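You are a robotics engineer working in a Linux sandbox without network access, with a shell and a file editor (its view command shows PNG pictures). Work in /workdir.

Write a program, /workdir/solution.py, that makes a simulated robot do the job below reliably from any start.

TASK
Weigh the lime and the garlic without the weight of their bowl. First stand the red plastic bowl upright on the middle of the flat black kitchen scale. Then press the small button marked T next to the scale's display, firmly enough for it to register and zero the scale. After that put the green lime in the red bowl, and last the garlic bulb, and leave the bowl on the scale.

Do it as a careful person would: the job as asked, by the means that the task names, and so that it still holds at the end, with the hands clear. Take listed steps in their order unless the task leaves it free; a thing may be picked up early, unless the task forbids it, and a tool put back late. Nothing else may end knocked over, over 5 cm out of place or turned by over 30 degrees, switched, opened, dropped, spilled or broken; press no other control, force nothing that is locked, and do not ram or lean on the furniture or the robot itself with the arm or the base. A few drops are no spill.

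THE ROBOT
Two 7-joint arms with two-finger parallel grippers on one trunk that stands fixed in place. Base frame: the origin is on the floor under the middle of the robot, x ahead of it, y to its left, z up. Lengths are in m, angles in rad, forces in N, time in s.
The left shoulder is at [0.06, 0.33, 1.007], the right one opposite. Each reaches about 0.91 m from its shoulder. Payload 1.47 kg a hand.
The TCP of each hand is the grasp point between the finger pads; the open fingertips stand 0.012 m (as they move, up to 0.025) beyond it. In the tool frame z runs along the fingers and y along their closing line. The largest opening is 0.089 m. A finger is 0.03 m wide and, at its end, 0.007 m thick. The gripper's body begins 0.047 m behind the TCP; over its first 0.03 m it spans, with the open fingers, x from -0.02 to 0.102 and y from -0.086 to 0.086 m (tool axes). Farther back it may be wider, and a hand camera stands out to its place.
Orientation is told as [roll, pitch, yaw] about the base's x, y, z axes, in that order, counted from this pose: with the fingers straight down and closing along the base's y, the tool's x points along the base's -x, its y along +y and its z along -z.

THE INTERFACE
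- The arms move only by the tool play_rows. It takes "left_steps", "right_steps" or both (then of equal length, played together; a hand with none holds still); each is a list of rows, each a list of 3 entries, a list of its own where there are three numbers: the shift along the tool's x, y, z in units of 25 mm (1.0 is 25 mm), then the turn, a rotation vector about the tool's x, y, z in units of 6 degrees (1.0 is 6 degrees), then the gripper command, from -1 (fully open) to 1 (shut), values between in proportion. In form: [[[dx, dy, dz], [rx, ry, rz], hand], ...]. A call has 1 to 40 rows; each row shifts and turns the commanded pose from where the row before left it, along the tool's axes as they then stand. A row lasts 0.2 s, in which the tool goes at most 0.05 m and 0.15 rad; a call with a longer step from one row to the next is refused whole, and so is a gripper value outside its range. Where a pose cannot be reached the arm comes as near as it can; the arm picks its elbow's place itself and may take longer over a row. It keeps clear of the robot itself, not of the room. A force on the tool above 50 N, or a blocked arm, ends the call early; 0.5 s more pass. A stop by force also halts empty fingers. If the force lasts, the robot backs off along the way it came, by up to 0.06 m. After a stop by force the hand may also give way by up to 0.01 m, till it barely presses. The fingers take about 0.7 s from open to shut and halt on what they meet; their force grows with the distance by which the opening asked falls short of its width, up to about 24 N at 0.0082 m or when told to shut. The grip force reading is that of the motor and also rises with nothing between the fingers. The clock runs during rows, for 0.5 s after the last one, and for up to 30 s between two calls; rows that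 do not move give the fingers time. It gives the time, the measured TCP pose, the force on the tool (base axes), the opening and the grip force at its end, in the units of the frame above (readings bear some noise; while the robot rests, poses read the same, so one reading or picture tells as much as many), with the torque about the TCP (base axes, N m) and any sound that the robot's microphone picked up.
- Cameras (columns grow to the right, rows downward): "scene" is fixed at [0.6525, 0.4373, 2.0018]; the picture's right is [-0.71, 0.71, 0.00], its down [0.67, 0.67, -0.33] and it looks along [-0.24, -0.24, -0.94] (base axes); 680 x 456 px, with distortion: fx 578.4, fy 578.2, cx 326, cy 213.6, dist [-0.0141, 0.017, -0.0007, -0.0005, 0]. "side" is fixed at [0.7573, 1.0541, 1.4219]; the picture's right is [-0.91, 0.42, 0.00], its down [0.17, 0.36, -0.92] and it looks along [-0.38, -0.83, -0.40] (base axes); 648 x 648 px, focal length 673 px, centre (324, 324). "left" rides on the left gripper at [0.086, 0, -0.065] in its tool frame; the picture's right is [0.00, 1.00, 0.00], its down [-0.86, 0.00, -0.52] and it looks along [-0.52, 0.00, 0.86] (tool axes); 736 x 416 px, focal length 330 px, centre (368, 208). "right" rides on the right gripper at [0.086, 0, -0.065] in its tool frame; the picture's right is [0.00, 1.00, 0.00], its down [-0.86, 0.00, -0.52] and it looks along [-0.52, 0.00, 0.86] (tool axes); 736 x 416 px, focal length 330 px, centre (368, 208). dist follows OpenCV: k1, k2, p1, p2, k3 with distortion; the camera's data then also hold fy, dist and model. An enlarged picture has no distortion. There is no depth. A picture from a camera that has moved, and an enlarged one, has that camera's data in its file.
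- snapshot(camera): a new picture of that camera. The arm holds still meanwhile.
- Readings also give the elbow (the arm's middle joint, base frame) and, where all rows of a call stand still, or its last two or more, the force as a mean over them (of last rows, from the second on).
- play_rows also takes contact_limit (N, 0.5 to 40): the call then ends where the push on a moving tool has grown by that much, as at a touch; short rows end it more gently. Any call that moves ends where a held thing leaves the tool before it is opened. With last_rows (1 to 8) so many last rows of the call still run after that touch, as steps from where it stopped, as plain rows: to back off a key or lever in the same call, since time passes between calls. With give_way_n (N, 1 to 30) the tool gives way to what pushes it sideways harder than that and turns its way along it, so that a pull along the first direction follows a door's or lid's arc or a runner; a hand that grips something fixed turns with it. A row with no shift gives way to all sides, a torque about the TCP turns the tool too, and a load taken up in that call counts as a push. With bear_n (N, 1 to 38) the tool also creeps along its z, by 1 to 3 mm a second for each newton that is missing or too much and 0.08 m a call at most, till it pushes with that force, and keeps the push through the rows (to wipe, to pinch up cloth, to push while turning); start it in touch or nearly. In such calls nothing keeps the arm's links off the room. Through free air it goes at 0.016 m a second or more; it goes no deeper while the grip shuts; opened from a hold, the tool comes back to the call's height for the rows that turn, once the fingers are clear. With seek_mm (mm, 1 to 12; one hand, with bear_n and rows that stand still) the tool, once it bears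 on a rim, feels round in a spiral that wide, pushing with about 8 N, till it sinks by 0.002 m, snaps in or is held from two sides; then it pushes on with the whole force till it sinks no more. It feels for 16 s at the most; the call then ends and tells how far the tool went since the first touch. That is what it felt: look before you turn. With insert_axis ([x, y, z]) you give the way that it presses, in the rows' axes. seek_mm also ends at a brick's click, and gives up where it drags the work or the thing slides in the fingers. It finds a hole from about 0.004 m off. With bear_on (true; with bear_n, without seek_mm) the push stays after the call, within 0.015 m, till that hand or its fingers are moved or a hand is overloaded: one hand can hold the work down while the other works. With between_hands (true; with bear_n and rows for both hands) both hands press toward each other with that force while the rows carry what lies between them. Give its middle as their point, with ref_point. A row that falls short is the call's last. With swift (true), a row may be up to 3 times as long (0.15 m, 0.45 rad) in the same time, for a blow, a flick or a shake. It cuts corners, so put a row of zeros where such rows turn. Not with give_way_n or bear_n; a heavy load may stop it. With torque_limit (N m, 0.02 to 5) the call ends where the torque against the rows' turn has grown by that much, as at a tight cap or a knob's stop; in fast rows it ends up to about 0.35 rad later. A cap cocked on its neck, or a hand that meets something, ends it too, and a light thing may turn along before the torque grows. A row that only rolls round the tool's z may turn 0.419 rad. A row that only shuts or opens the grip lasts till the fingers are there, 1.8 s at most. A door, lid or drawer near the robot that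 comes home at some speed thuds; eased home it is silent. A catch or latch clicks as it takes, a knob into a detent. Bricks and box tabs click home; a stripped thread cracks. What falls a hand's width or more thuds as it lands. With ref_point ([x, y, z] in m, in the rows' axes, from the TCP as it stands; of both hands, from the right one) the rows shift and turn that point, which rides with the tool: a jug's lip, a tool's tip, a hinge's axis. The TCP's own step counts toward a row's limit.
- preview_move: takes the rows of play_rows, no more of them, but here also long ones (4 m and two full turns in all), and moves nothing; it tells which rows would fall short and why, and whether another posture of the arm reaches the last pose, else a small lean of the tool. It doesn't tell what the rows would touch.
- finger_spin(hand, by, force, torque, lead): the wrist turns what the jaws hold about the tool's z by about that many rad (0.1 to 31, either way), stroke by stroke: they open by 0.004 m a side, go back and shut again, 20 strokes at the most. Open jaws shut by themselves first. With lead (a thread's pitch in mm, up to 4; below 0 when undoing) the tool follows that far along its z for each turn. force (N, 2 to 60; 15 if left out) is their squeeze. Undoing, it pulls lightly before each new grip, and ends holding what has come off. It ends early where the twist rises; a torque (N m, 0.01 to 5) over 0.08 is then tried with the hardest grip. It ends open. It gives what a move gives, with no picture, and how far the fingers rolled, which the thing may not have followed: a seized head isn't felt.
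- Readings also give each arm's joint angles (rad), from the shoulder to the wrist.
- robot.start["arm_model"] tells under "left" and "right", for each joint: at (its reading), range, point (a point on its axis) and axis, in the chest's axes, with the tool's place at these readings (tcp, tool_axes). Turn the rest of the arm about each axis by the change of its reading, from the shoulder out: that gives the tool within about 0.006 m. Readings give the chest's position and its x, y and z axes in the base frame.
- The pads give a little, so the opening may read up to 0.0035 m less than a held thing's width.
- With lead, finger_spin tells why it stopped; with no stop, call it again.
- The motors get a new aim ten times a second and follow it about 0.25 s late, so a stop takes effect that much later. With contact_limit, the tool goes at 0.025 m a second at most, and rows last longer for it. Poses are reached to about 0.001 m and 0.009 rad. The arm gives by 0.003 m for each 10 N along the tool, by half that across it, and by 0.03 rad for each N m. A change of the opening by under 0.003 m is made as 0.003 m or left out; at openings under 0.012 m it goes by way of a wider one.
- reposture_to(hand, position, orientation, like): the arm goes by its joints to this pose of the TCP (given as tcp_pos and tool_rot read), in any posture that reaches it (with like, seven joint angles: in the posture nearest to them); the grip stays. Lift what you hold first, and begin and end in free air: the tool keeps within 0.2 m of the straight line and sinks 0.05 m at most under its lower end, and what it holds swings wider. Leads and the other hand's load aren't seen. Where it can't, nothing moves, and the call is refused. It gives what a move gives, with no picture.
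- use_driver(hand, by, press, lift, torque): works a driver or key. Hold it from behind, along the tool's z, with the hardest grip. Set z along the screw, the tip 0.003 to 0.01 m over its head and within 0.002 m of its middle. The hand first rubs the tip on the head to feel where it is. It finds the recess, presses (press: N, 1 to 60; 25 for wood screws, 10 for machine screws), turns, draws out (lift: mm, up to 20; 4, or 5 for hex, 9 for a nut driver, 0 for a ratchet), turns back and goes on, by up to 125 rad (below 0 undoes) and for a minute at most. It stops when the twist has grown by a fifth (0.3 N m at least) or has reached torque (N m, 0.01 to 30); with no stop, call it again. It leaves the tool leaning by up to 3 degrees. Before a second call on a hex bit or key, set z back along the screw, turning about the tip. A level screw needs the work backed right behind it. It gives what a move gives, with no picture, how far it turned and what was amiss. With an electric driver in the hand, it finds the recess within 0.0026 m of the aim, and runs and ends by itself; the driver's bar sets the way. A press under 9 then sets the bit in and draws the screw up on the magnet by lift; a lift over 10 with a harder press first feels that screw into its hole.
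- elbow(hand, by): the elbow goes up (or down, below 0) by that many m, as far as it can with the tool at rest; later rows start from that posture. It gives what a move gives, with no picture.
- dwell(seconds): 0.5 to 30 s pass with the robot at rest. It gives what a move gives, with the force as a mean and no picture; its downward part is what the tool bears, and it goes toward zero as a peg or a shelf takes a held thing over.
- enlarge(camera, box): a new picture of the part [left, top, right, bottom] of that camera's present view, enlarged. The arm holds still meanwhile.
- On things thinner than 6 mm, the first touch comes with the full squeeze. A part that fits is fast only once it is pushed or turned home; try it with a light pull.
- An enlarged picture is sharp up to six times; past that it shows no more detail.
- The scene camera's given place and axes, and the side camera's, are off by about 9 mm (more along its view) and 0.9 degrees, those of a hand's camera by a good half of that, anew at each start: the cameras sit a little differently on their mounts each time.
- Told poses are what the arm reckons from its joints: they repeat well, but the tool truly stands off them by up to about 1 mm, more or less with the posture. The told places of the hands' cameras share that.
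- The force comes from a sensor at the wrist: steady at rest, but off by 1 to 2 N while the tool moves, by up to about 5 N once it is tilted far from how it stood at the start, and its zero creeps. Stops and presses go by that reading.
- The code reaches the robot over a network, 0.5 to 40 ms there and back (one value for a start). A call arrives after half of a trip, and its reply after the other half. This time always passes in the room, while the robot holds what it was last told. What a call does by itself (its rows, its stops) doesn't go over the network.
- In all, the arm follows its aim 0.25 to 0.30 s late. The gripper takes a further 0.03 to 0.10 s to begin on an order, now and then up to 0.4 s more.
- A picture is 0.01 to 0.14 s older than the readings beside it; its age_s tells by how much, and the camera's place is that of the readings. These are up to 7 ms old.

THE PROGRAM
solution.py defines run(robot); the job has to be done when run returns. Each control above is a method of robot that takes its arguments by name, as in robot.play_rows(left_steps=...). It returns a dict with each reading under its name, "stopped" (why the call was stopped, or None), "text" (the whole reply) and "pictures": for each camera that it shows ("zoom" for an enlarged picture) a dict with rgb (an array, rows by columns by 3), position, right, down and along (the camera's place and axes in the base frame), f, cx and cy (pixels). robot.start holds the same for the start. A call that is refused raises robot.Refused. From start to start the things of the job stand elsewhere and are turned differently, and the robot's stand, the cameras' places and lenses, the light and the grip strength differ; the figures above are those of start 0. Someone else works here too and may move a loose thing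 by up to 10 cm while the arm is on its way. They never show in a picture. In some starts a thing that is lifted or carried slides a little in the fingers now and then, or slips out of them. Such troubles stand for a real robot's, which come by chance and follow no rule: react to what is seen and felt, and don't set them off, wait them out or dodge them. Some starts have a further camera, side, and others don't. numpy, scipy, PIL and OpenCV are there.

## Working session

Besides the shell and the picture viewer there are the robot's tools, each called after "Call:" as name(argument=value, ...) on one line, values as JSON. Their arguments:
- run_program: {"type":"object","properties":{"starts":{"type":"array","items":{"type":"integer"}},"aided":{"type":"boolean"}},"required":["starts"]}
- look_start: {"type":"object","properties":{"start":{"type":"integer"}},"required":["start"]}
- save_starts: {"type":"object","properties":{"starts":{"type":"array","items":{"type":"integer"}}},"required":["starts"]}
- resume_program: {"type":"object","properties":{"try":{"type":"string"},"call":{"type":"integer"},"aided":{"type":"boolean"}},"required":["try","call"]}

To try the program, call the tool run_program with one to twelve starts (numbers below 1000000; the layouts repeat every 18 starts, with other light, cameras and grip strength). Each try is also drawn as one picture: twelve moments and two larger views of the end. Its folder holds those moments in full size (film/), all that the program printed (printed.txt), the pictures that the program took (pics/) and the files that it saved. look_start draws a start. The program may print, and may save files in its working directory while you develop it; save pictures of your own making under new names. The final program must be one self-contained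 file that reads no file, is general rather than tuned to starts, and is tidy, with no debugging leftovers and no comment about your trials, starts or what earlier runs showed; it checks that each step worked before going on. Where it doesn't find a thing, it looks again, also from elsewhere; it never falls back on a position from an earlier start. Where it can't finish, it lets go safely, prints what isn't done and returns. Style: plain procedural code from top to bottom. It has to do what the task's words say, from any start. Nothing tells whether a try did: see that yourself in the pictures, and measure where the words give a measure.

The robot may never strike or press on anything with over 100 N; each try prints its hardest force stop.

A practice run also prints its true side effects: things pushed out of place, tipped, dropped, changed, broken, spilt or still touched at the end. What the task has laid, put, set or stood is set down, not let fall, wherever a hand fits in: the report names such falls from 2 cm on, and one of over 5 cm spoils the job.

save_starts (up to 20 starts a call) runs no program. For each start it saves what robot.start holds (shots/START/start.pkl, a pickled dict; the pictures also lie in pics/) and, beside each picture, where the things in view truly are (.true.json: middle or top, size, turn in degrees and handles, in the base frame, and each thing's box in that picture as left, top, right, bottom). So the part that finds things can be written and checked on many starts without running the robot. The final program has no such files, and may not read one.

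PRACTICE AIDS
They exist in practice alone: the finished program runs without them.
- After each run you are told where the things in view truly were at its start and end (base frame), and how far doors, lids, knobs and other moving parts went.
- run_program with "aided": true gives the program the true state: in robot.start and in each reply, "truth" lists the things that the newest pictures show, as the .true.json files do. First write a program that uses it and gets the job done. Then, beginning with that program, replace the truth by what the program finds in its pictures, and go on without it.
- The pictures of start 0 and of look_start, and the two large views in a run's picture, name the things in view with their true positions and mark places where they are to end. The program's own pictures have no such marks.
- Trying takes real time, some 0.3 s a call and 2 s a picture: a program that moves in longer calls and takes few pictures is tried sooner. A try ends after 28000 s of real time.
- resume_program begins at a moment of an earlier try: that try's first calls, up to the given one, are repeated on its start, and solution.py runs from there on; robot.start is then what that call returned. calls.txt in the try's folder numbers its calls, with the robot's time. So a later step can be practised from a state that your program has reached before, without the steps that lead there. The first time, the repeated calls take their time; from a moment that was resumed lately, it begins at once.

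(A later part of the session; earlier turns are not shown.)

```bash
cd /workdir && wc -l src/* && cat build.sh && cat src/a_motion.py src/b_camera.py
```

```text
  167 src/a_motion.py
  141 src/b_camera.py
  198 src/c_find.py
  156 src/d_map.py
  119 src/e_plan.py
  259 src/f_steps.py
   45 src/z_debug.py
 1085 total
cd /workdir; cat src/[a-x]_*.py > solution.py; [ "$1" = final ] || cat src/z_debug.py >> solution.py; python3 -c "import solution"
"""Weighs the lime and the garlic: bowl onto the scale, press T, then lime and garlic into the bowl.

Before each step both hand cameras sweep the counter. The sweep tells where the things are, whether the
step before worked, and which space is free; grasps and paths are then chosen for the most room.
"""
import itertools

import cv2
import numpy as np
from scipy import ndimage
from scipy.optimize import least_squares
from scipy.spatial.transform import Rotation

# ---------------------------------------------------------------- geometry

HANDS = ("left", "right")
UP = np.array([0.0, 0.0, 1.0])
FINGERS_DOWN = np.diag([-1.0, 1.0, -1.0])


def unit(v):
    v = np.asarray(v, float)
    return v / np.maximum(np.linalg.norm(v, axis=-1, keepdims=True), 1e-9)


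def dot(a, b):
    return np.sum(a * b, axis=-1, keepdims=True)


def apart(a, b):
    """Distance as seen from above."""
    return np.linalg.norm((a - b)[..., :2], axis=-1)


def ramp(value, start, end):
    return np.clip((value - start) / (end - start), 0, 1)


def turn(vector):
    return Rotation.from_rotvec(vector).as_matrix()


def heading(degrees):
    angle = np.radians(degrees)
    return np.stack([np.cos(angle), np.sin(angle), np.zeros_like(angle)], axis=-1)


def attitude(yaw, pitch, roll):
    """Tool axes from degrees. The camera stands out toward the heading yaw; pitch swings the fingertips
    toward that heading and roll swings them to the left of it."""
    angles = np.stack(np.broadcast_arrays(yaw + 180.0, pitch, -1.0 * roll), axis=-1)
    return Rotation.from_euler("ZYX", angles, degrees=True).as_matrix() @ FINGERS_DOWN


def choices(*values):
    """All combinations of the given values, as one array for each argument."""
    return np.array(list(itertools.product(*values)), float).T


# ---------------------------------------------------------------- the arms

FULL_OPENING = 0.089
UPPER_ARM, FOREARM, FOREARM_BEND = 0.2976, 0.3512, 0.2227
WRIST_BACK, WRIST_SIDE = 0.247, 0.076


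def shoulder(job, hand):
    start = job["robot"].start
    return np.array(start["chest position"]) + start["arm_model"][hand]["point"][0]


def bearing(job, hand, point):
    offset = point - shoulder(job, hand)
    return np.degrees(np.arctan2(offset[..., 1], offset[..., 0]))


def posture(job, hand, pos, rot):
    """With the elbow up: the wrist's distance from the shoulder, and the turn of the last joint."""
    along, across = rot[..., 2], rot[..., 0]
    top = pos - WRIST_BACK * along - shoulder(job, hand)
    forearm = unit(top)
    for _ in range(4):
        side = unit(forearm - dot(forearm, along) * along)
        wrist = top - WRIST_SIDE * side
        stretch = np.linalg.norm(wrist, axis=-1, keepdims=True)
        out = wrist / stretch
        cosine = (stretch ** 2 + FOREARM ** 2 - UPPER_ARM ** 2) / (2 * stretch * FOREARM)
        dip = np.arccos(np.clip(cosine, -1, 1)) - FOREARM_BEND
        forearm = out * np.cos(dip) - unit(UP - out[..., 2:] * out) * np.sin(dip)
    twist = np.arctan2(dot(np.cross(side, across), along), dot(side, across))
    return stretch[..., 0], twist[..., 0]


def strain(job, hand, pos, rot):
    """A cost that is 0 for easy poses, a few units near the arm's limits and 100 or more beyond them."""
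    stretch, twist = posture(job, hand, pos, rot)
    return (2 * ramp(stretch, 0.60, 0.63) + 100 * (stretch > 0.632) + 3 * ramp(stretch, 0.3, 0.22)
            + 3 * ramp(np.abs(twist), 2.0, 2.65) + 100 * (np.abs(twist) > 2.65))


def note(job, reply):
    job["now"].update(reply)
    return reply


def tool_pose(job, hand):
    rot = Rotation.from_euler("xyz", job["now"][hand + "_tool_rot"]).as_matrix() @ FINGERS_DOWN
    return np.array(job["now"][hand + "_tcp_pos"]), rot


def still_row(job, hand):
    return [[0, 0, 0], [0, 0, 0], float(np.clip(1 - 2 * job["opening"][hand] / FULL_OPENING, -1, 1))]


def rows_through(job, hand, poses, step):
    pos, rot = tool_pose(job, hand)
    rows = []
    for next_pos, next_rot in poses:
        shift = next_pos - pos
        spin = Rotation.from_matrix(rot.T @ next_rot).as_rotvec()
        count = int(max(np.linalg.norm(shift) / step, np.linalg.norm(spin) / 0.145)) + 1
        for i in range(count):
            axes = rot @ turn(spin * i / count)
            rows.append([(axes.T @ shift / count / 0.025).tolist(), (np.degrees(spin) / count / 6).tolist(),
                         still_row(job, hand)[2]])
        pos, rot = next_pos, next_rot
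    return rows


def play(job, rows, **options):
    """Plays rows for one hand or both; tells why they were stopped, or None."""
    count = max(map(len, rows.values()))
    rows = {hand: own + [still_row(job, hand)] * (count - len(own)) for hand, own in rows.items()}
    for i in range(0, count, 40):
        reply = job["robot"].play_rows(**{hand + "_steps": own[i:i + 40] for hand, own in rows.items()}, **options)
        if note(job, reply)["stopped"]:
            return reply["stopped"]
    return None


def move(job, hand, poses, step=0.045, **options):
    """Moves a hand through poses; tells whether it came to the last of them unhindered."""
    stopped = play(job, {hand: rows_through(job, hand, poses, step)}, **options)
    pos, rot = tool_pose(job, hand)
    return not stopped and np.linalg.norm(pos - poses[-1][0]) < 0.005 and np.abs(rot - poses[-1][1]).max() < 0.06


def set_opening(job, hand, opening):
    job["opening"][hand] = opening
    play(job, {hand: [still_row(job, hand)] * 3})
    return job["now"][hand + "_opening"]


def swing(job, hand, pos, rot, step):
    """Poses on the straight way to a pose, turning the way round that the last joint allows."""
    here, axes = tool_pose(job, hand)
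    model = job["robot"].start["arm_model"][hand]
    twist_now = job["now"][hand + "_joint angles"][6] * np.dot(model["axis"][6], model["tool_axes"][2])
    ends = []
    for point, tool, twist in ((here, axes, twist_now), (pos, rot, posture(job, hand, pos, rot)[1])):
        yaw, pitch, roll = Rotation.from_matrix(tool @ FINGERS_DOWN).as_euler("ZYX", degrees=True)
        yaw -= 180 + bearing(job, hand, point)
        ends.append(np.r_[point, yaw - 360 * np.round((yaw + np.degrees(twist)) / 360), pitch, -roll])
    change = ends[1] - ends[0]
    change[3] += bearing(job, hand, pos) - bearing(job, hand, here)
    way = np.linspace(*ends, int(max(np.linalg.norm(change[:3]) / step, np.linalg.norm(change[3:]) / 7)) + 2)
    return way[:, :3], attitude(way[:, 3] + bearing(job, hand, way[:, :3]), way[:, 4], way[:, 5])


# ---------------------------------------------------------------- cameras

CELL = 0.002
MAP_SHAPE = (230, 680)


def blur(image, sigma):
    return cv2.GaussianBlur(np.asarray(image, np.float32), (0, 0), sigma)


def disc(radius):
    return cv2.getStructuringElement(cv2.MORPH_ELLIPSE, (2 * radius + 1, 2 * radius + 1))


def as_view(picture, hand):
    """A picture with its camera; colours and brightness are reckoned against the speckled stone in it."""
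    rgb = blur(picture["rgb"], 0.7) + 1
    grey = rgb.mean(axis=2)
    red, blue = np.log(rgb[..., 0] / rgb[..., 1]), np.log(rgb[..., 2] / rgb[..., 1])
    speckle = np.abs(grey - cv2.medianBlur((grey - 1).astype(np.uint8), 15) - 1) > 0.08 * grey + 2
    stone = (blur(speckle, 6) > 0.35) & (np.abs(red) < 0.4) & (np.abs(blue) < 0.5)
    if stone.sum() < 2000:
        stone = np.abs(red) <= np.percentile(np.abs(red), 40)
    axes = np.array([picture["right"], picture["down"], picture["along"]], float)
    pos = np.array(picture["position"], float)
    return {"hand": hand, "grey": grey, "light": grey / np.median(grey[stone]),
            "red": red - np.median(red[stone]), "blue": blue - np.median(blue[stone]),
            "told": (pos, axes), "pos": pos, "axes": axes,
            "f": picture["f"], "centre": np.array([picture["cx"], picture["cy"]]) - 0.5}


def remount(view, error):
    """Corrects a view's camera place by the shift and turn of the camera on its mount."""
    pos, axes = view["told"]
    view["pos"], view["axes"] = pos + axes.T @ error[:3], turn(error[3:]) @ axes
    return view


def look(job, hand):
    return remount(as_view(job["robot"].snapshot(camera=hand)["pictures"][hand], hand), job["mount"][hand])


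def project(view, points):
    seen = (points - view["pos"]) @ view["axes"].T
    return view["centre"] + view["f"] * seen[..., :2] / np.maximum(seen[..., 2:], 1e-4)


def rays(view, pixels):
    flat = (np.asarray(pixels, float) - view["centre"]) / view["f"]
    return unit(flat @ view["axes"][:2] + view["axes"][2])


def on_level(view, pixels, z):
    ray = rays(view, pixels)
    return view["pos"] + ray * (z - view["pos"][2]) / np.minimum(ray[..., 2:], -1e-3)


def flatten(view, image, corner, down, right, shape):
    """Resamples an image on a plane: cell (i, j) is the point corner + i * down + j * right."""
    lens = np.array([[view["f"], 0, view["centre"][0]], [0, view["f"], view["centre"][1]], [0, 0, 1]])
    warp = lens @ view["axes"] @ np.column_stack([right, down, corner - view["pos"]])
    return cv2.warpPerspective(image, warp, shape[::-1], flags=cv2.INTER_LINEAR | cv2.WARP_INVERSE_MAP)


def map_corner(job, height=0.0):
    return np.array([job["edge"] - 0.04, -0.62, job["top"] + height])


def map_cells(job):
    return map_corner(job) + CELL * np.stack([*np.indices(MAP_SHAPE), np.zeros(MAP_SHAPE)], axis=-1)


def from_above(job, view, image, height=0.0):
    return flatten(view, image, map_corner(job, height), [CELL, 0, 0], [0, CELL, 0], MAP_SHAPE)


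def features(grey, mask=None):
    image = np.clip(np.sqrt(grey) * 16, 0, 255).astype(np.uint8)
    points, marks = cv2.SIFT_create(2500, contrastThreshold=0.02).detectAndCompute(image, mask)
    return np.array([p.pt for p in points]).reshape(-1, 2) - 0.25, marks


def matches(first, second):
    if min(len(first[0]), len(second[0])) < 8:
        return np.zeros((0, 2)), np.zeros((0, 2))
    found = cv2.BFMatcher().knnMatch(first[1], second[1], k=2)
    pairs = np.array([(a.queryIdx, a.trainIdx) for a, b in found if a.distance < 0.75 * b.distance], int).reshape(-1, 2)
    return first[0][pairs[:, 0]], second[0][pairs[:, 1]]


def crossing(origins, directions):
    """The point nearest to a bundle of rays (the last but one axis runs over the rays)."""
    across = np.eye(3) - directions[..., :, None] * directions[..., None, :]
    return np.linalg.solve(across.sum(axis=-3) + 1e-9 * np.eye(3), (across @ origins[..., None]).sum(axis=-3))[..., 0]


def find_counter(pairs):
    """Height and front edge of the counter, from pairs of views a hand's width apart."""
    points = np.zeros((0, 3))
    for one, two in pairs:
        here, there = matches(features(one["grey"]), features(two["grey"]))
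        directions = np.stack([rays(one, here), rays(two, there)], axis=1)
        points = np.vstack([points, crossing(np.array([one["pos"], two["pos"]]), directions)])
    points = points[(points[:, 0] > 0.3) & (points[:, 2] > 0.5) & (points[:, 2] < 1.15)]
    level = np.abs(points[:, 2, None] - points[:, 2]) < 0.008
    if level.sum(axis=1).max(initial=0) < 40:
        return None
    points = points[level[level.sum(axis=1).argmax()]]
    return np.median(points[:, 2]), np.percentile(points[:, 0], 2) - 0.01


def calibrate(job, views):
    """Finds the mounting errors of both hand cameras and the height at which all views of the stone agree."""
    marks = []
    for view in views:
        grey = from_above(job, view, view["grey"])
        marks.append(features(grey, cv2.erode((grey > 0).astype(np.uint8), np.ones((13, 13)))))
    links = []
    for i, one in enumerate(views):
        for j, two in enumerate(views[:i]):
            here, there = matches(marks[i], marks[j])
            close = np.linalg.norm(here - there, axis=1) * CELL < 0.045
            spots = [map_corner(job) + CELL * np.c_[cells[close, ::-1], np.zeros(close.sum())] for cells in (here, there)]
            if close.sum() >= 8:
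                links.append((one, two, project(one, spots[0]), project(two, spots[1])))

    def misfit(guess):
        job["mount"] = {"left": guess[:6], "right": guess[6:12]}
        for view in views:
            remount(view, job["mount"][view["hand"]])
        gaps = [(on_level(one, here, guess[12]) - on_level(two, there, guess[12]))[:, :2].ravel()
                for one, two, here, there in links]
        return np.concatenate(gaps + [0.2 * guess[:12]]) * 1000

    guess = np.r_[job["mount"]["left"], job["mount"]["right"], job["top"]]
    for loss in ("soft_l1", "cauchy"):
        guess = least_squares(misfit, guess, loss=loss, x_scale=0.005, max_nfev=40).x
    job["top"] = guess[12]
    return np.sum(np.abs(misfit(guess)) < 1.0) > 300
```

```bash
cd /workdir && cat src/c_find.py src/d_map.py
```

```text
# ---------------------------------------------------------------- finding things

BOWL_PROFILE = np.array([[0.0, 0.040], [0.006, 0.049], [0.012, 0.056], [0.02, 0.064], [0.03, 0.070], [0.04, 0.074],
                         [0.05, 0.077], [0.061, 0.079]])
BOWL_HEIGHT, BOWL_RADIUS = BOWL_PROFILE[-1]
SCALE_HEIGHT = 0.018
DISPLAY_SIZE = (0.061, 0.0255)
DISPLAY_TO_BUTTON, DISPLAY_TO_PAN = 0.0555, 0.104
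FOOD = {"lime": {"radius": 0.0235, "rest": 0.021}, "garlic": {"radius": 0.022, "rest": 0.017}}
COLOURS = ("light", "red", "blue")


def likeness(name, light, red, blue):
    """How much each pixel has the colour of the lime or of the garlic, from 0 to 1."""
    red, blue = blur(red, 1), blur(blue, 1)
    if name == "lime":
        return ramp(blue, -0.25, -0.5) * ramp(red, 0.15, -0.05)
    return ramp(light, 1.1, 1.45) * ramp(red + blue, 0.015, 0.055) * ramp(red, 0.4, 0.25)


def roundness(image, radius):
    """How well a filled disc of that radius (in cells) with an empty ring round it fits at each place."""
    reach = int(1.6 * radius)
    distance = np.hypot(*np.mgrid[-reach:reach + 1, -reach:reach + 1]) / radius
    inside, ring = ramp(distance, 1.0, 0.8), ramp(distance, 1.0, 1.2) * (distance < 1.55)
    return cv2.filter2D(image, -1, inside / inside.sum() - ring / ring.sum(), borderType=cv2.BORDER_CONSTANT)


def sight(view, name, near):
    """The direction in which this view shows the food close to a given point, or None."""
    line = unit(near - view["pos"])
    if line @ view["axes"][2] < 0.5:
        return None
    right = unit(np.cross(view["axes"][1], line)) / 1000
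    down = np.cross(line, right)
    light, red, blue = (flatten(view, view[key], near - 60 * (right + down), down, right, (121, 121)) for key in COLOURS)
    shade = np.clip(np.percentile(light, 55), 0.5, 1.0)
    fit = roundness(likeness(name, light / shade, red, blue), FOOD[name]["radius"] * 1000)[38:83, 38:83]
    row, column = np.unravel_index(fit.argmax(), fit.shape)
    if fit.max() < 0.55 or max(abs(row - 22), abs(column - 22)) == 22:
        return None
    return unit(near + (row - 22) * down + (column - 22) * right - view["pos"])


def fix_food(views, name, near):
    """The middle of the food where the views' sightings cross, and how many views agree on it."""
    seen = [(view["pos"], sight(view, name, near)) for view in views]
    seen = [pair for pair in seen if pair[1] is not None]
    while len(seen) >= 2:
        origins, directions = (np.array(part) for part in zip(*seen))
        middle = crossing(origins, directions)
        miss = np.linalg.norm(np.cross(middle - origins, directions), axis=1)
        if miss.max() < 0.004:
            return middle, len(seen) * ((directions @ directions.T).min() < 0.98)
        del seen[miss.argmax()]
    return near, 0


def find_food(job, views, name):
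    """The middle of the lime or the garlic, whether it lies on the counter or on something low."""
    best, most = None, 1
    for height in (0.02, 0.045):
        flats = [[from_above(job, view, view[key], height) for key in COLOURS] for view in views]
        cover = np.sum([flat[0] > 0 for flat in flats], axis=0, dtype=np.float32)
        votes = sum(likeness(name, *flat) for flat in flats) / np.maximum(cover, 2)
        fit = roundness(votes, FOOD[name]["radius"] / CELL)
        for cell in np.argwhere((fit > 0.25) & (fit == ndimage.maximum_filter(fit, 21))):
            middle, count = fix_food(views, name, map_corner(job, height) + CELL * np.r_[cell, 0])
            if count > most and 0.005 < middle[2] - job["top"] < 0.1:
                best, most = middle, count
    return best


def bowl_outline(view):
    """Rays along the free outline of the largest red patch, and the ray to its middle."""
    red = cv2.morphologyEx((view["red"] > 0.5).astype(np.uint8), cv2.MORPH_OPEN, disc(11))
    outlines = cv2.findContours(red, cv2.RETR_EXTERNAL, cv2.CHAIN_APPROX_NONE)[0]
    outline = max(outlines, key=cv2.contourArea, default=None)
    if outline is None or cv2.contourArea(outline) < 4000:
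        return None
    hull = cv2.convexHull(outline)
    pixels = outline[::4, 0].astype(float)
    free = np.array([cv2.pointPolygonTest(hull, tuple(p), True) < 1.5 for p in pixels])
    free &= (pixels > 3).all(axis=1) & (pixels < np.array(red.shape[::-1]) - 4).all(axis=1)
    return (view["pos"], rays(view, pixels[free]), rays(view, pixels.mean(axis=0))) if free.sum() > 15 else None


def bowl_misfit(seen, middle, axes):
    """By how many mm each outline ray misses the surface of a bowl with that middle and those axes."""
    misses = []
    for pos, edge, _ in seen:
        start, ray = (pos - middle) @ axes, edge @ axes
        length = (BOWL_PROFILE[:, 0] - BOWL_HEIGHT / 2 - start[2]) / ray[:, 2:]
        radius = np.hypot(start[0] + length * ray[:, :1], start[1] + length * ray[:, 1:2])
        misses.append((radius - BOWL_PROFILE[:, 1]).min(axis=1) * 1000)
    return np.concatenate(misses)


def fit_outline(misfit, guess):
    """The best fit near a guess, and the share of the outline that it explains."""
    for loss in ("soft_l1", "cauchy"):
        guess = least_squares(misfit, guess, loss=loss, f_scale=1.5, x_scale="jac", max_nfev=40).x
    return np.mean(np.abs(misfit(guess)) < 3.0), guess


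def find_bowl(job, views):
    """Fits the bowl's shape to its outlines: the middle of its foot and the way that its mouth faces."""
    seen = [outline for outline in map(bowl_outline, views) if outline]
    best, most = None, 0.5
    for pos, _, ray in sorted(seen, key=lambda outline: -len(outline[1]))[:3 * (len(seen) > 1)]:
        for way_up in (1, -1):
            share, fit = fit_outline(lambda g: np.r_[bowl_misfit(seen, g[:3], turn([*g[3:], 0]) * way_up), g[3:] * 10],
                                     np.r_[pos + ray * (job["top"] + 0.045 - pos[2]) / min(ray[2], -0.1), 0, 0])
            if share > most and abs(fit[2] - job["top"] - 0.06) < 0.05:
                mouth = turn([*fit[3:], 0])[:, 2] * way_up
                best, most = {"foot": fit[:3] - mouth * BOWL_HEIGHT / 2, "mouth": mouth}, share
    return best


def bowl_axes(bowl):
    return Rotation.align_vectors([bowl["mouth"]], [UP])[0].as_matrix()


def bowl_shift(view, bowl):
    """How far one view shows the bowl moved sideways from where it was, or None if it is not seen."""
    seen = bowl_outline(view)
    if seen is None:
        return None
    middle, axes = bowl["foot"] + bowl["mouth"] * BOWL_HEIGHT / 2, bowl_axes(bowl)
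    share, fit = fit_outline(lambda g: bowl_misfit([seen], np.r_[g, middle[2]], axes), middle[:2])
    return np.r_[fit - middle[:2], 0] if share > 0.5 else None


def scale_patch(view, display, ahead, half_width, half_depth, cell):
    """The scale's top round its display as it is read: the far side is up."""
    right = np.cross(ahead, UP)
    shape = (round(2 * half_depth / cell) + 1, round(2 * half_width / cell) + 1)
    return flatten(view, view["light"], display + half_depth * ahead - half_width * right, -cell * ahead, cell * right, shape)


def find_scale(job, views):
    """Finds the pale display with the T beside it on black, which fixes the button and the middle of the pan."""
    down, right = np.mgrid[-16:17, -70:71] / 1000
    panel = (np.abs(right) < DISPLAY_SIZE[0] / 2) & (np.abs(down) < DISPLAY_SIZE[1] / 2)
    digits = (np.abs(right) < 0.018) & (np.abs(down) < 0.008)
    letter = np.hypot(right - DISPLAY_TO_BUTTON, down) < 0.004
    pattern = blur(panel - 0.25 * digits + 0.8 * letter, 1)
    found = []
    for view in views:
        pale = (view["light"] > 1.2) & (view["red"] < -0.04) | (view["grey"] > 240)
        pale = cv2.morphologyEx(from_above(job, view, pale.astype(np.uint8), SCALE_HEIGHT), cv2.MORPH_CLOSE, disc(1))
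        for outline in cv2.findContours(pale, cv2.RETR_LIST, cv2.CHAIN_APPROX_SIMPLE)[0]:
            (column, row), sides, angle = cv2.minAreaRect(outline)
            if not (0.05 < max(sides) * CELL < 0.07 and 0.016 < min(sides) * CELL < 0.033):
                continue
            middle = map_corner(job, SCALE_HEIGHT) + CELL * np.array([row, column, 0])
            angle = (0 if sides[0] > sides[1] else 90) - angle
            tries = []
            for degrees in np.r_[-6:7, 174:187]:
                ahead = heading(angle + degrees)
                patch = scale_patch(view, middle, ahead, 0.076, 0.022, 0.001)
                fit = cv2.matchTemplate(patch, pattern, cv2.TM_CCOEFF_NORMED)
                i, j = np.unravel_index(fit.argmax(), fit.shape)
                patch = patch[i:i + 33, j:j + 141]
                if patch[letter].mean() > 1.4 * np.median(patch[right > 0.04]) > 0:
                    tries.append((fit.max(), middle + ((6 - i) * ahead + (j - 6) * np.cross(ahead, UP)) / 1000, ahead))
            found += sorted(tries, key=lambda entry: entry[0])[-1:]
    top = max(found, key=lambda entry: entry[0], default=None)
    if top is None or top[0] < 0.8:
        return None
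    good = [entry for entry in found if entry[0] > top[0] - 0.03 and np.linalg.norm(entry[1] - top[1]) < 0.006]
    display, ahead = np.mean([entry[1] for entry in good], axis=0), unit(np.sum([entry[2] for entry in good], axis=0))
    return {"display": display, "ahead": ahead, "pan": display + DISPLAY_TO_PAN * ahead,
            "button": display + DISPLAY_TO_BUTTON * np.cross(ahead, UP)}


def shows_zero(view, scale):
    """Whether the display reads "0 g": two signs, of which the first is a ring."""
    patch = scale_patch(view, scale["display"], scale["ahead"], 0.028, 0.0105, 0.00025)
    ink = patch < (np.percentile(patch, 80) + np.percentile(patch, 2)) / 2
    labels, _ = ndimage.label(ink.sum(axis=0) >= 4)
    signs = [span for span, in ndimage.find_objects(labels) if span.stop - span.start > 12]
    if len(signs) != 2 or signs[1].stop - signs[0].start > 135:
        return False
    first = ink[:, signs[0]]
    hole = ndimage.binary_fill_holes(np.pad(first, ((1, 0), (0, 0)), constant_values=True))[1:] & ~first
    heights = [rows.stop - rows.start for rows, _ in ndimage.find_objects(ndimage.label(hole)[0])]
    return max(heights, default=0) > 0.5 * first.any(axis=1).sum()


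def changed(job, before, after):
    """Whether something on the counter has moved between two views from the same place."""
    one, two = ([blur(from_above(job, view, view[key], 0.02), 1.5) for key in COLOURS] for view in (before, after))
    light = np.log((one[0] + 0.1) / (two[0] + 0.1))
    differs = (np.abs(light) > 0.3) | (np.abs(one[1] - two[1]) > 0.25) | (np.abs(one[2] - two[2]) > 0.25)
    return cv2.erode(differs[30:].astype(np.uint8), disc(5), borderValue=0).any()


# ---------------------------------------------------------------- what stands in the way

TALL, LAYER = 0.16, 0.004


def bare_counter(job, views):
    """For each view, the cells in which it shows the counter itself: there its speckle matches other views'."""
    speckles, masks = [], []
    for view in views:
        light = np.log(blur(from_above(job, view, view["light"]), 0.6) + 0.05)
        red, blue = from_above(job, view, view["red"]), from_above(job, view, view["blue"])
        bright = cv2.morphologyEx((light > 0.45).astype(np.uint8), cv2.MORPH_OPEN, disc(2)) > 0
        smooth = np.abs(light - blur(light, 1.5)) < 0.025
        smooth = cv2.morphologyEx(smooth.astype(np.uint8), cv2.MORPH_OPEN, disc(3))
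        other = (np.abs(red) > 0.3) | (np.abs(blue) > 0.3) | (light < -2.5) | (smooth > 0)
        other |= bright & (cv2.dilate(smooth, disc(8)) > 0)
        mask = 1.0 - cv2.dilate(other.astype(np.float32), disc(1))
        speckles.append((light - blur(light * mask, 2.5) / (blur(mask, 2.5) + 1e-3)) * mask)
        masks.append(mask)
    votes = np.zeros((len(views),) + MAP_SHAPE, np.float32)
    for i, one in enumerate(speckles):
        for j, two in enumerate(speckles[:i]):
            both = masks[i] * masks[j]
            power = np.sqrt(blur(one * one * both, 4) * blur(two * two * both, 4))
            agreement = ramp(blur(one * two, 4) / (power + 1e-4), 0.5, 0.85) * both * (blur(both, 4) > 0.3)
            votes[i] += agreement
            votes[j] += agreement
    return [cv2.morphologyEx((vote > 0.9).astype(np.uint8), cv2.MORPH_OPEN, disc(1)) for vote in votes]


def clutter_heights(job, views, foods):
    """Upper bounds for the height of things: all space through which some view sees bare counter is free."""
    levels = np.arange(0, TALL + 0.06, LAYER)
    free = np.zeros((len(levels),) + MAP_SHAPE, bool)
    cells = map_cells(job)
    for view, bare in zip(views, bare_counter(job, views)):
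        over = bare.copy()
        for name, middle in foods.items():
            if sight(view, name, middle) is not None:
                miss = np.linalg.norm(np.cross(unit(cells - view["pos"]), middle - view["pos"]), axis=-1)
                over |= miss < FOOD[name]["radius"] + 0.005
        over = cv2.morphologyEx(over, cv2.MORPH_CLOSE, disc(7))
        row, column, rise = (view["pos"] - map_corner(job)) / CELL
        for k, level in enumerate(levels):
            shrink = max(1 - level / CELL / rise, 0.01)
            warp = np.array([[shrink, 0, column * (1 - shrink)], [0, shrink, row * (1 - shrink)]])
            free[k] |= cv2.warpAffine(bare if level < 0.034 else over, warp, MAP_SHAPE[::-1]) > 0
    # A gap under an overhang is no top: the space has to stay free for some way up.
    count = np.cumsum(free, axis=0, dtype=np.int16)
    top = free[:-15] & (count[15:] - count[:-15] >= 13)
    heights = np.where(free.any(axis=0), np.maximum(levels[free.argmax(axis=0)], 0.1), TALL)
    heights = np.where(top.any(axis=0), np.minimum(levels[top.argmax(axis=0)], heights), heights)
    heights[cells[..., 0] < job["edge"] + 0.025] = 0
    return ndimage.median_filter(np.minimum(heights, TALL), 3)


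def free_space(job, scene, without=None):
    """Signed distance to the nearest thing for each cell above the counter; what is TALL has no upper end."""
    cells, heights = map_cells(job), scene["heights"].copy()
    scale, bowl = scene["scale"], scene["bowl"]
    foods = {name: scene[name] for name in FOOD if scene[name] is not None}
    radius = apart(cells, bowl["foot"] + bowl["mouth"] * BOWL_HEIGHT)
    heights[radius < BOWL_RADIUS + 0.008] = 0
    for name, middle in foods.items():
        heights[apart(cells, middle) < FOOD[name]["radius"] + 0.005] = 0
    offset = cells - scale["pan"]
    beyond = np.maximum(np.abs(offset @ scale["ahead"] + 0.018) - 0.11, np.abs(offset @ np.cross(scale["ahead"], UP)) - 0.085)
    heights[beyond < 0.01] = np.minimum(heights[beyond < 0.01], 0.03)
    heights[beyond < 0] = SCALE_HEIGHT
    if without != "bowl":
        wall = (radius > BOWL_PROFILE[0, 1]) & (radius < BOWL_RADIUS + 0.003)
        rise = np.interp(radius[wall] + 0.004, BOWL_PROFILE[:, 1], BOWL_PROFILE[:, 0])
        heights[wall] = bowl["foot"][2] - job["top"] + rise
    for name, middle in foods.items():
        if name != without:
            heights[apart(cells, middle) < FOOD[name]["radius"]] = middle[2] - job["top"] + 0.02
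    layers = []
    for level in np.arange(LAYER / 2, TALL, LAYER):
        solid = (heights > max(level, 0.007)).astype(np.uint8)
        outside, inside = (cv2.distanceTransform(mask, cv2.DIST_L2, 5) for mask in (1 - solid, solid))
        layers.append(np.minimum(outside - inside, 50) * CELL)
    flat = np.stack(layers, axis=-1)
    space = flat.copy()
    for up in range(1, 10):
        space[..., up:] = np.minimum(space[..., up:], np.hypot(np.maximum(flat[..., :-up], 0), (up - 0.5) * LAYER))
    return space


def room(job, space, pos, rot, points):
    """For each tool pose, the least distance of the given tool points from the things."""
    places = pos[..., None, :] + points @ np.swapaxes(rot, -1, -2)
    index = np.floor((places - map_corner(job)) / [CELL, CELL, LAYER] + [0.5, 0.5, 0]).astype(int)
    index = np.clip(index, 0, np.array(space.shape) - 1)
    return space[index[..., 0], index[..., 1], index[..., 2]].min(axis=-1)


def tip_reach(opening):
    """How far the fingertips stand beyond the TCP; they swing forward as they shut."""
    return np.sqrt(0.055 ** 2 - (opening / 2 - 0.009) ** 2) - 0.031


def finger_points(opening):
    half, tip = opening / 2, tip_reach(opening)
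    knuckle = [np.interp(opening, [0, 0.05, 0.089], ends) for ends in ([0.051, 0.074, 0.087], [-0.033, -0.048, -0.06])]
    link = np.linspace([half + 0.018, tip - 0.042], knuckle, 5)
    one = np.vstack([choices(np.linspace(-0.016, 0.016, 5), [half + 0.007], tip - np.array([0, 0.012, 0.025, 0.038])).T,
                     choices([-0.016, 0.016], [half], [tip, tip - 0.02]).T,
                     choices([-0.008, 0.008], [half + 0.013], [tip - 0.009, tip - 0.025]).T,
                     np.c_[np.full(5, -0.012), link], np.c_[np.full(5, 0.012), link]])
    return np.vstack([one, one * [1, -1, 1]])


def body_points():
    """The gripper's housing with the box on its back, the camera and the wrist."""
    square = np.array([[x, y] for x in (-1, 0, 1) for y in (-1, -0.5, 0, 0.5, 1) if x or abs(y) == 1])
    housing = [np.c_[square * [x, y], np.full(len(square), z)]
               for x, y, z in ((0.022, 0.048, -0.047), (0.027, 0.05, -0.075), (0.032, 0.048, -0.11), (0.035, 0.043, -0.15))]
    wrist = [0.045 * heading(np.arange(0, 360, 45.0)) + [0, 0, z] for z in (-0.2, -0.28)]
    box = choices([-0.058], [-0.019, 0, 0.019], [-0.085, -0.13]).T
    camera = [[x, y, z] for x, z in ((0.072, -0.061), (0.094, -0.047), (0.108, -0.069), (0.086, -0.085), (0.055, -0.085))
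              for y in (-0.02, 0, 0.02)]
    return np.vstack(housing + wrist + [box, camera])


def hand_room(job, space, pos, rot, opening):
    """The room round the hand in mm, counted up to what is ample; the housing needs more than the fingers."""
    fingers = room(job, space, pos, rot, finger_points(opening))
    body = room(job, space, pos, rot, body_points())
    return 1000 * np.minimum(np.minimum(fingers, 0.7 * body), 0.012)


def route(job, hand, space, pos, rot, load=None):
    """A low way to a pose: the straight one, lifted and drawn back toward the robot where things are near."""
    line, rots = swing(job, hand, pos, rot, 0.025 if load is not None else 0.035)
    order = np.r_[[0] * 8, np.arange(len(line)), [len(line) - 1] * 8]
    line, rots = line[order], rots[order]
    offsets = choices(np.arange(9) * -0.018, [0], np.arange(11) * 0.018).T.reshape(9, 11, 3)
    points = np.vstack([finger_points(job["now"][hand + "_opening"]), body_points()] + ([] if load is None else [load]))
    swerve = 0.3 * np.hypot(*np.mgrid[-1:2, -1:2])
    totals = [np.where(np.linalg.norm(offsets, axis=-1) == 0, 0, 1e9)]
    for point, axes in zip(line[1:], rots[1:]):
        lack = np.maximum(0.03 - room(job, space, point + offsets, axes, points), 0) * 1000
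        cost = lack ** 2 / 20 + strain(job, hand, point + offsets, axes) + offsets @ [-12, 0, 8]
        totals.append(cost + ndimage.grey_erosion(totals[-1], structure=-swerve, mode="nearest"))
    cell, way = np.array([0, 0]), []
    for total in totals[-2::-1]:
        way.append(offsets[tuple(cell)])
        near = np.pad(total, 1, constant_values=1e12)[cell[0]:cell[0] + 3, cell[1]:cell[1] + 3] + swerve
        cell = cell + np.unravel_index(near.argmin(), (3, 3)) - 1
    way = line + np.array([offsets[0, 0]] + way[::-1])
    keep = np.r_[True, np.diff(order) > 0] | np.r_[True, np.abs(np.diff(way, axis=0)).max(axis=1) > 0]
    way, rots = way[keep], rots[keep]
    way[1:-1] = (way[:-2] + 2 * way[1:-1] + way[2:]) / 4
    return list(zip(way[1:], rots[1:]))
```

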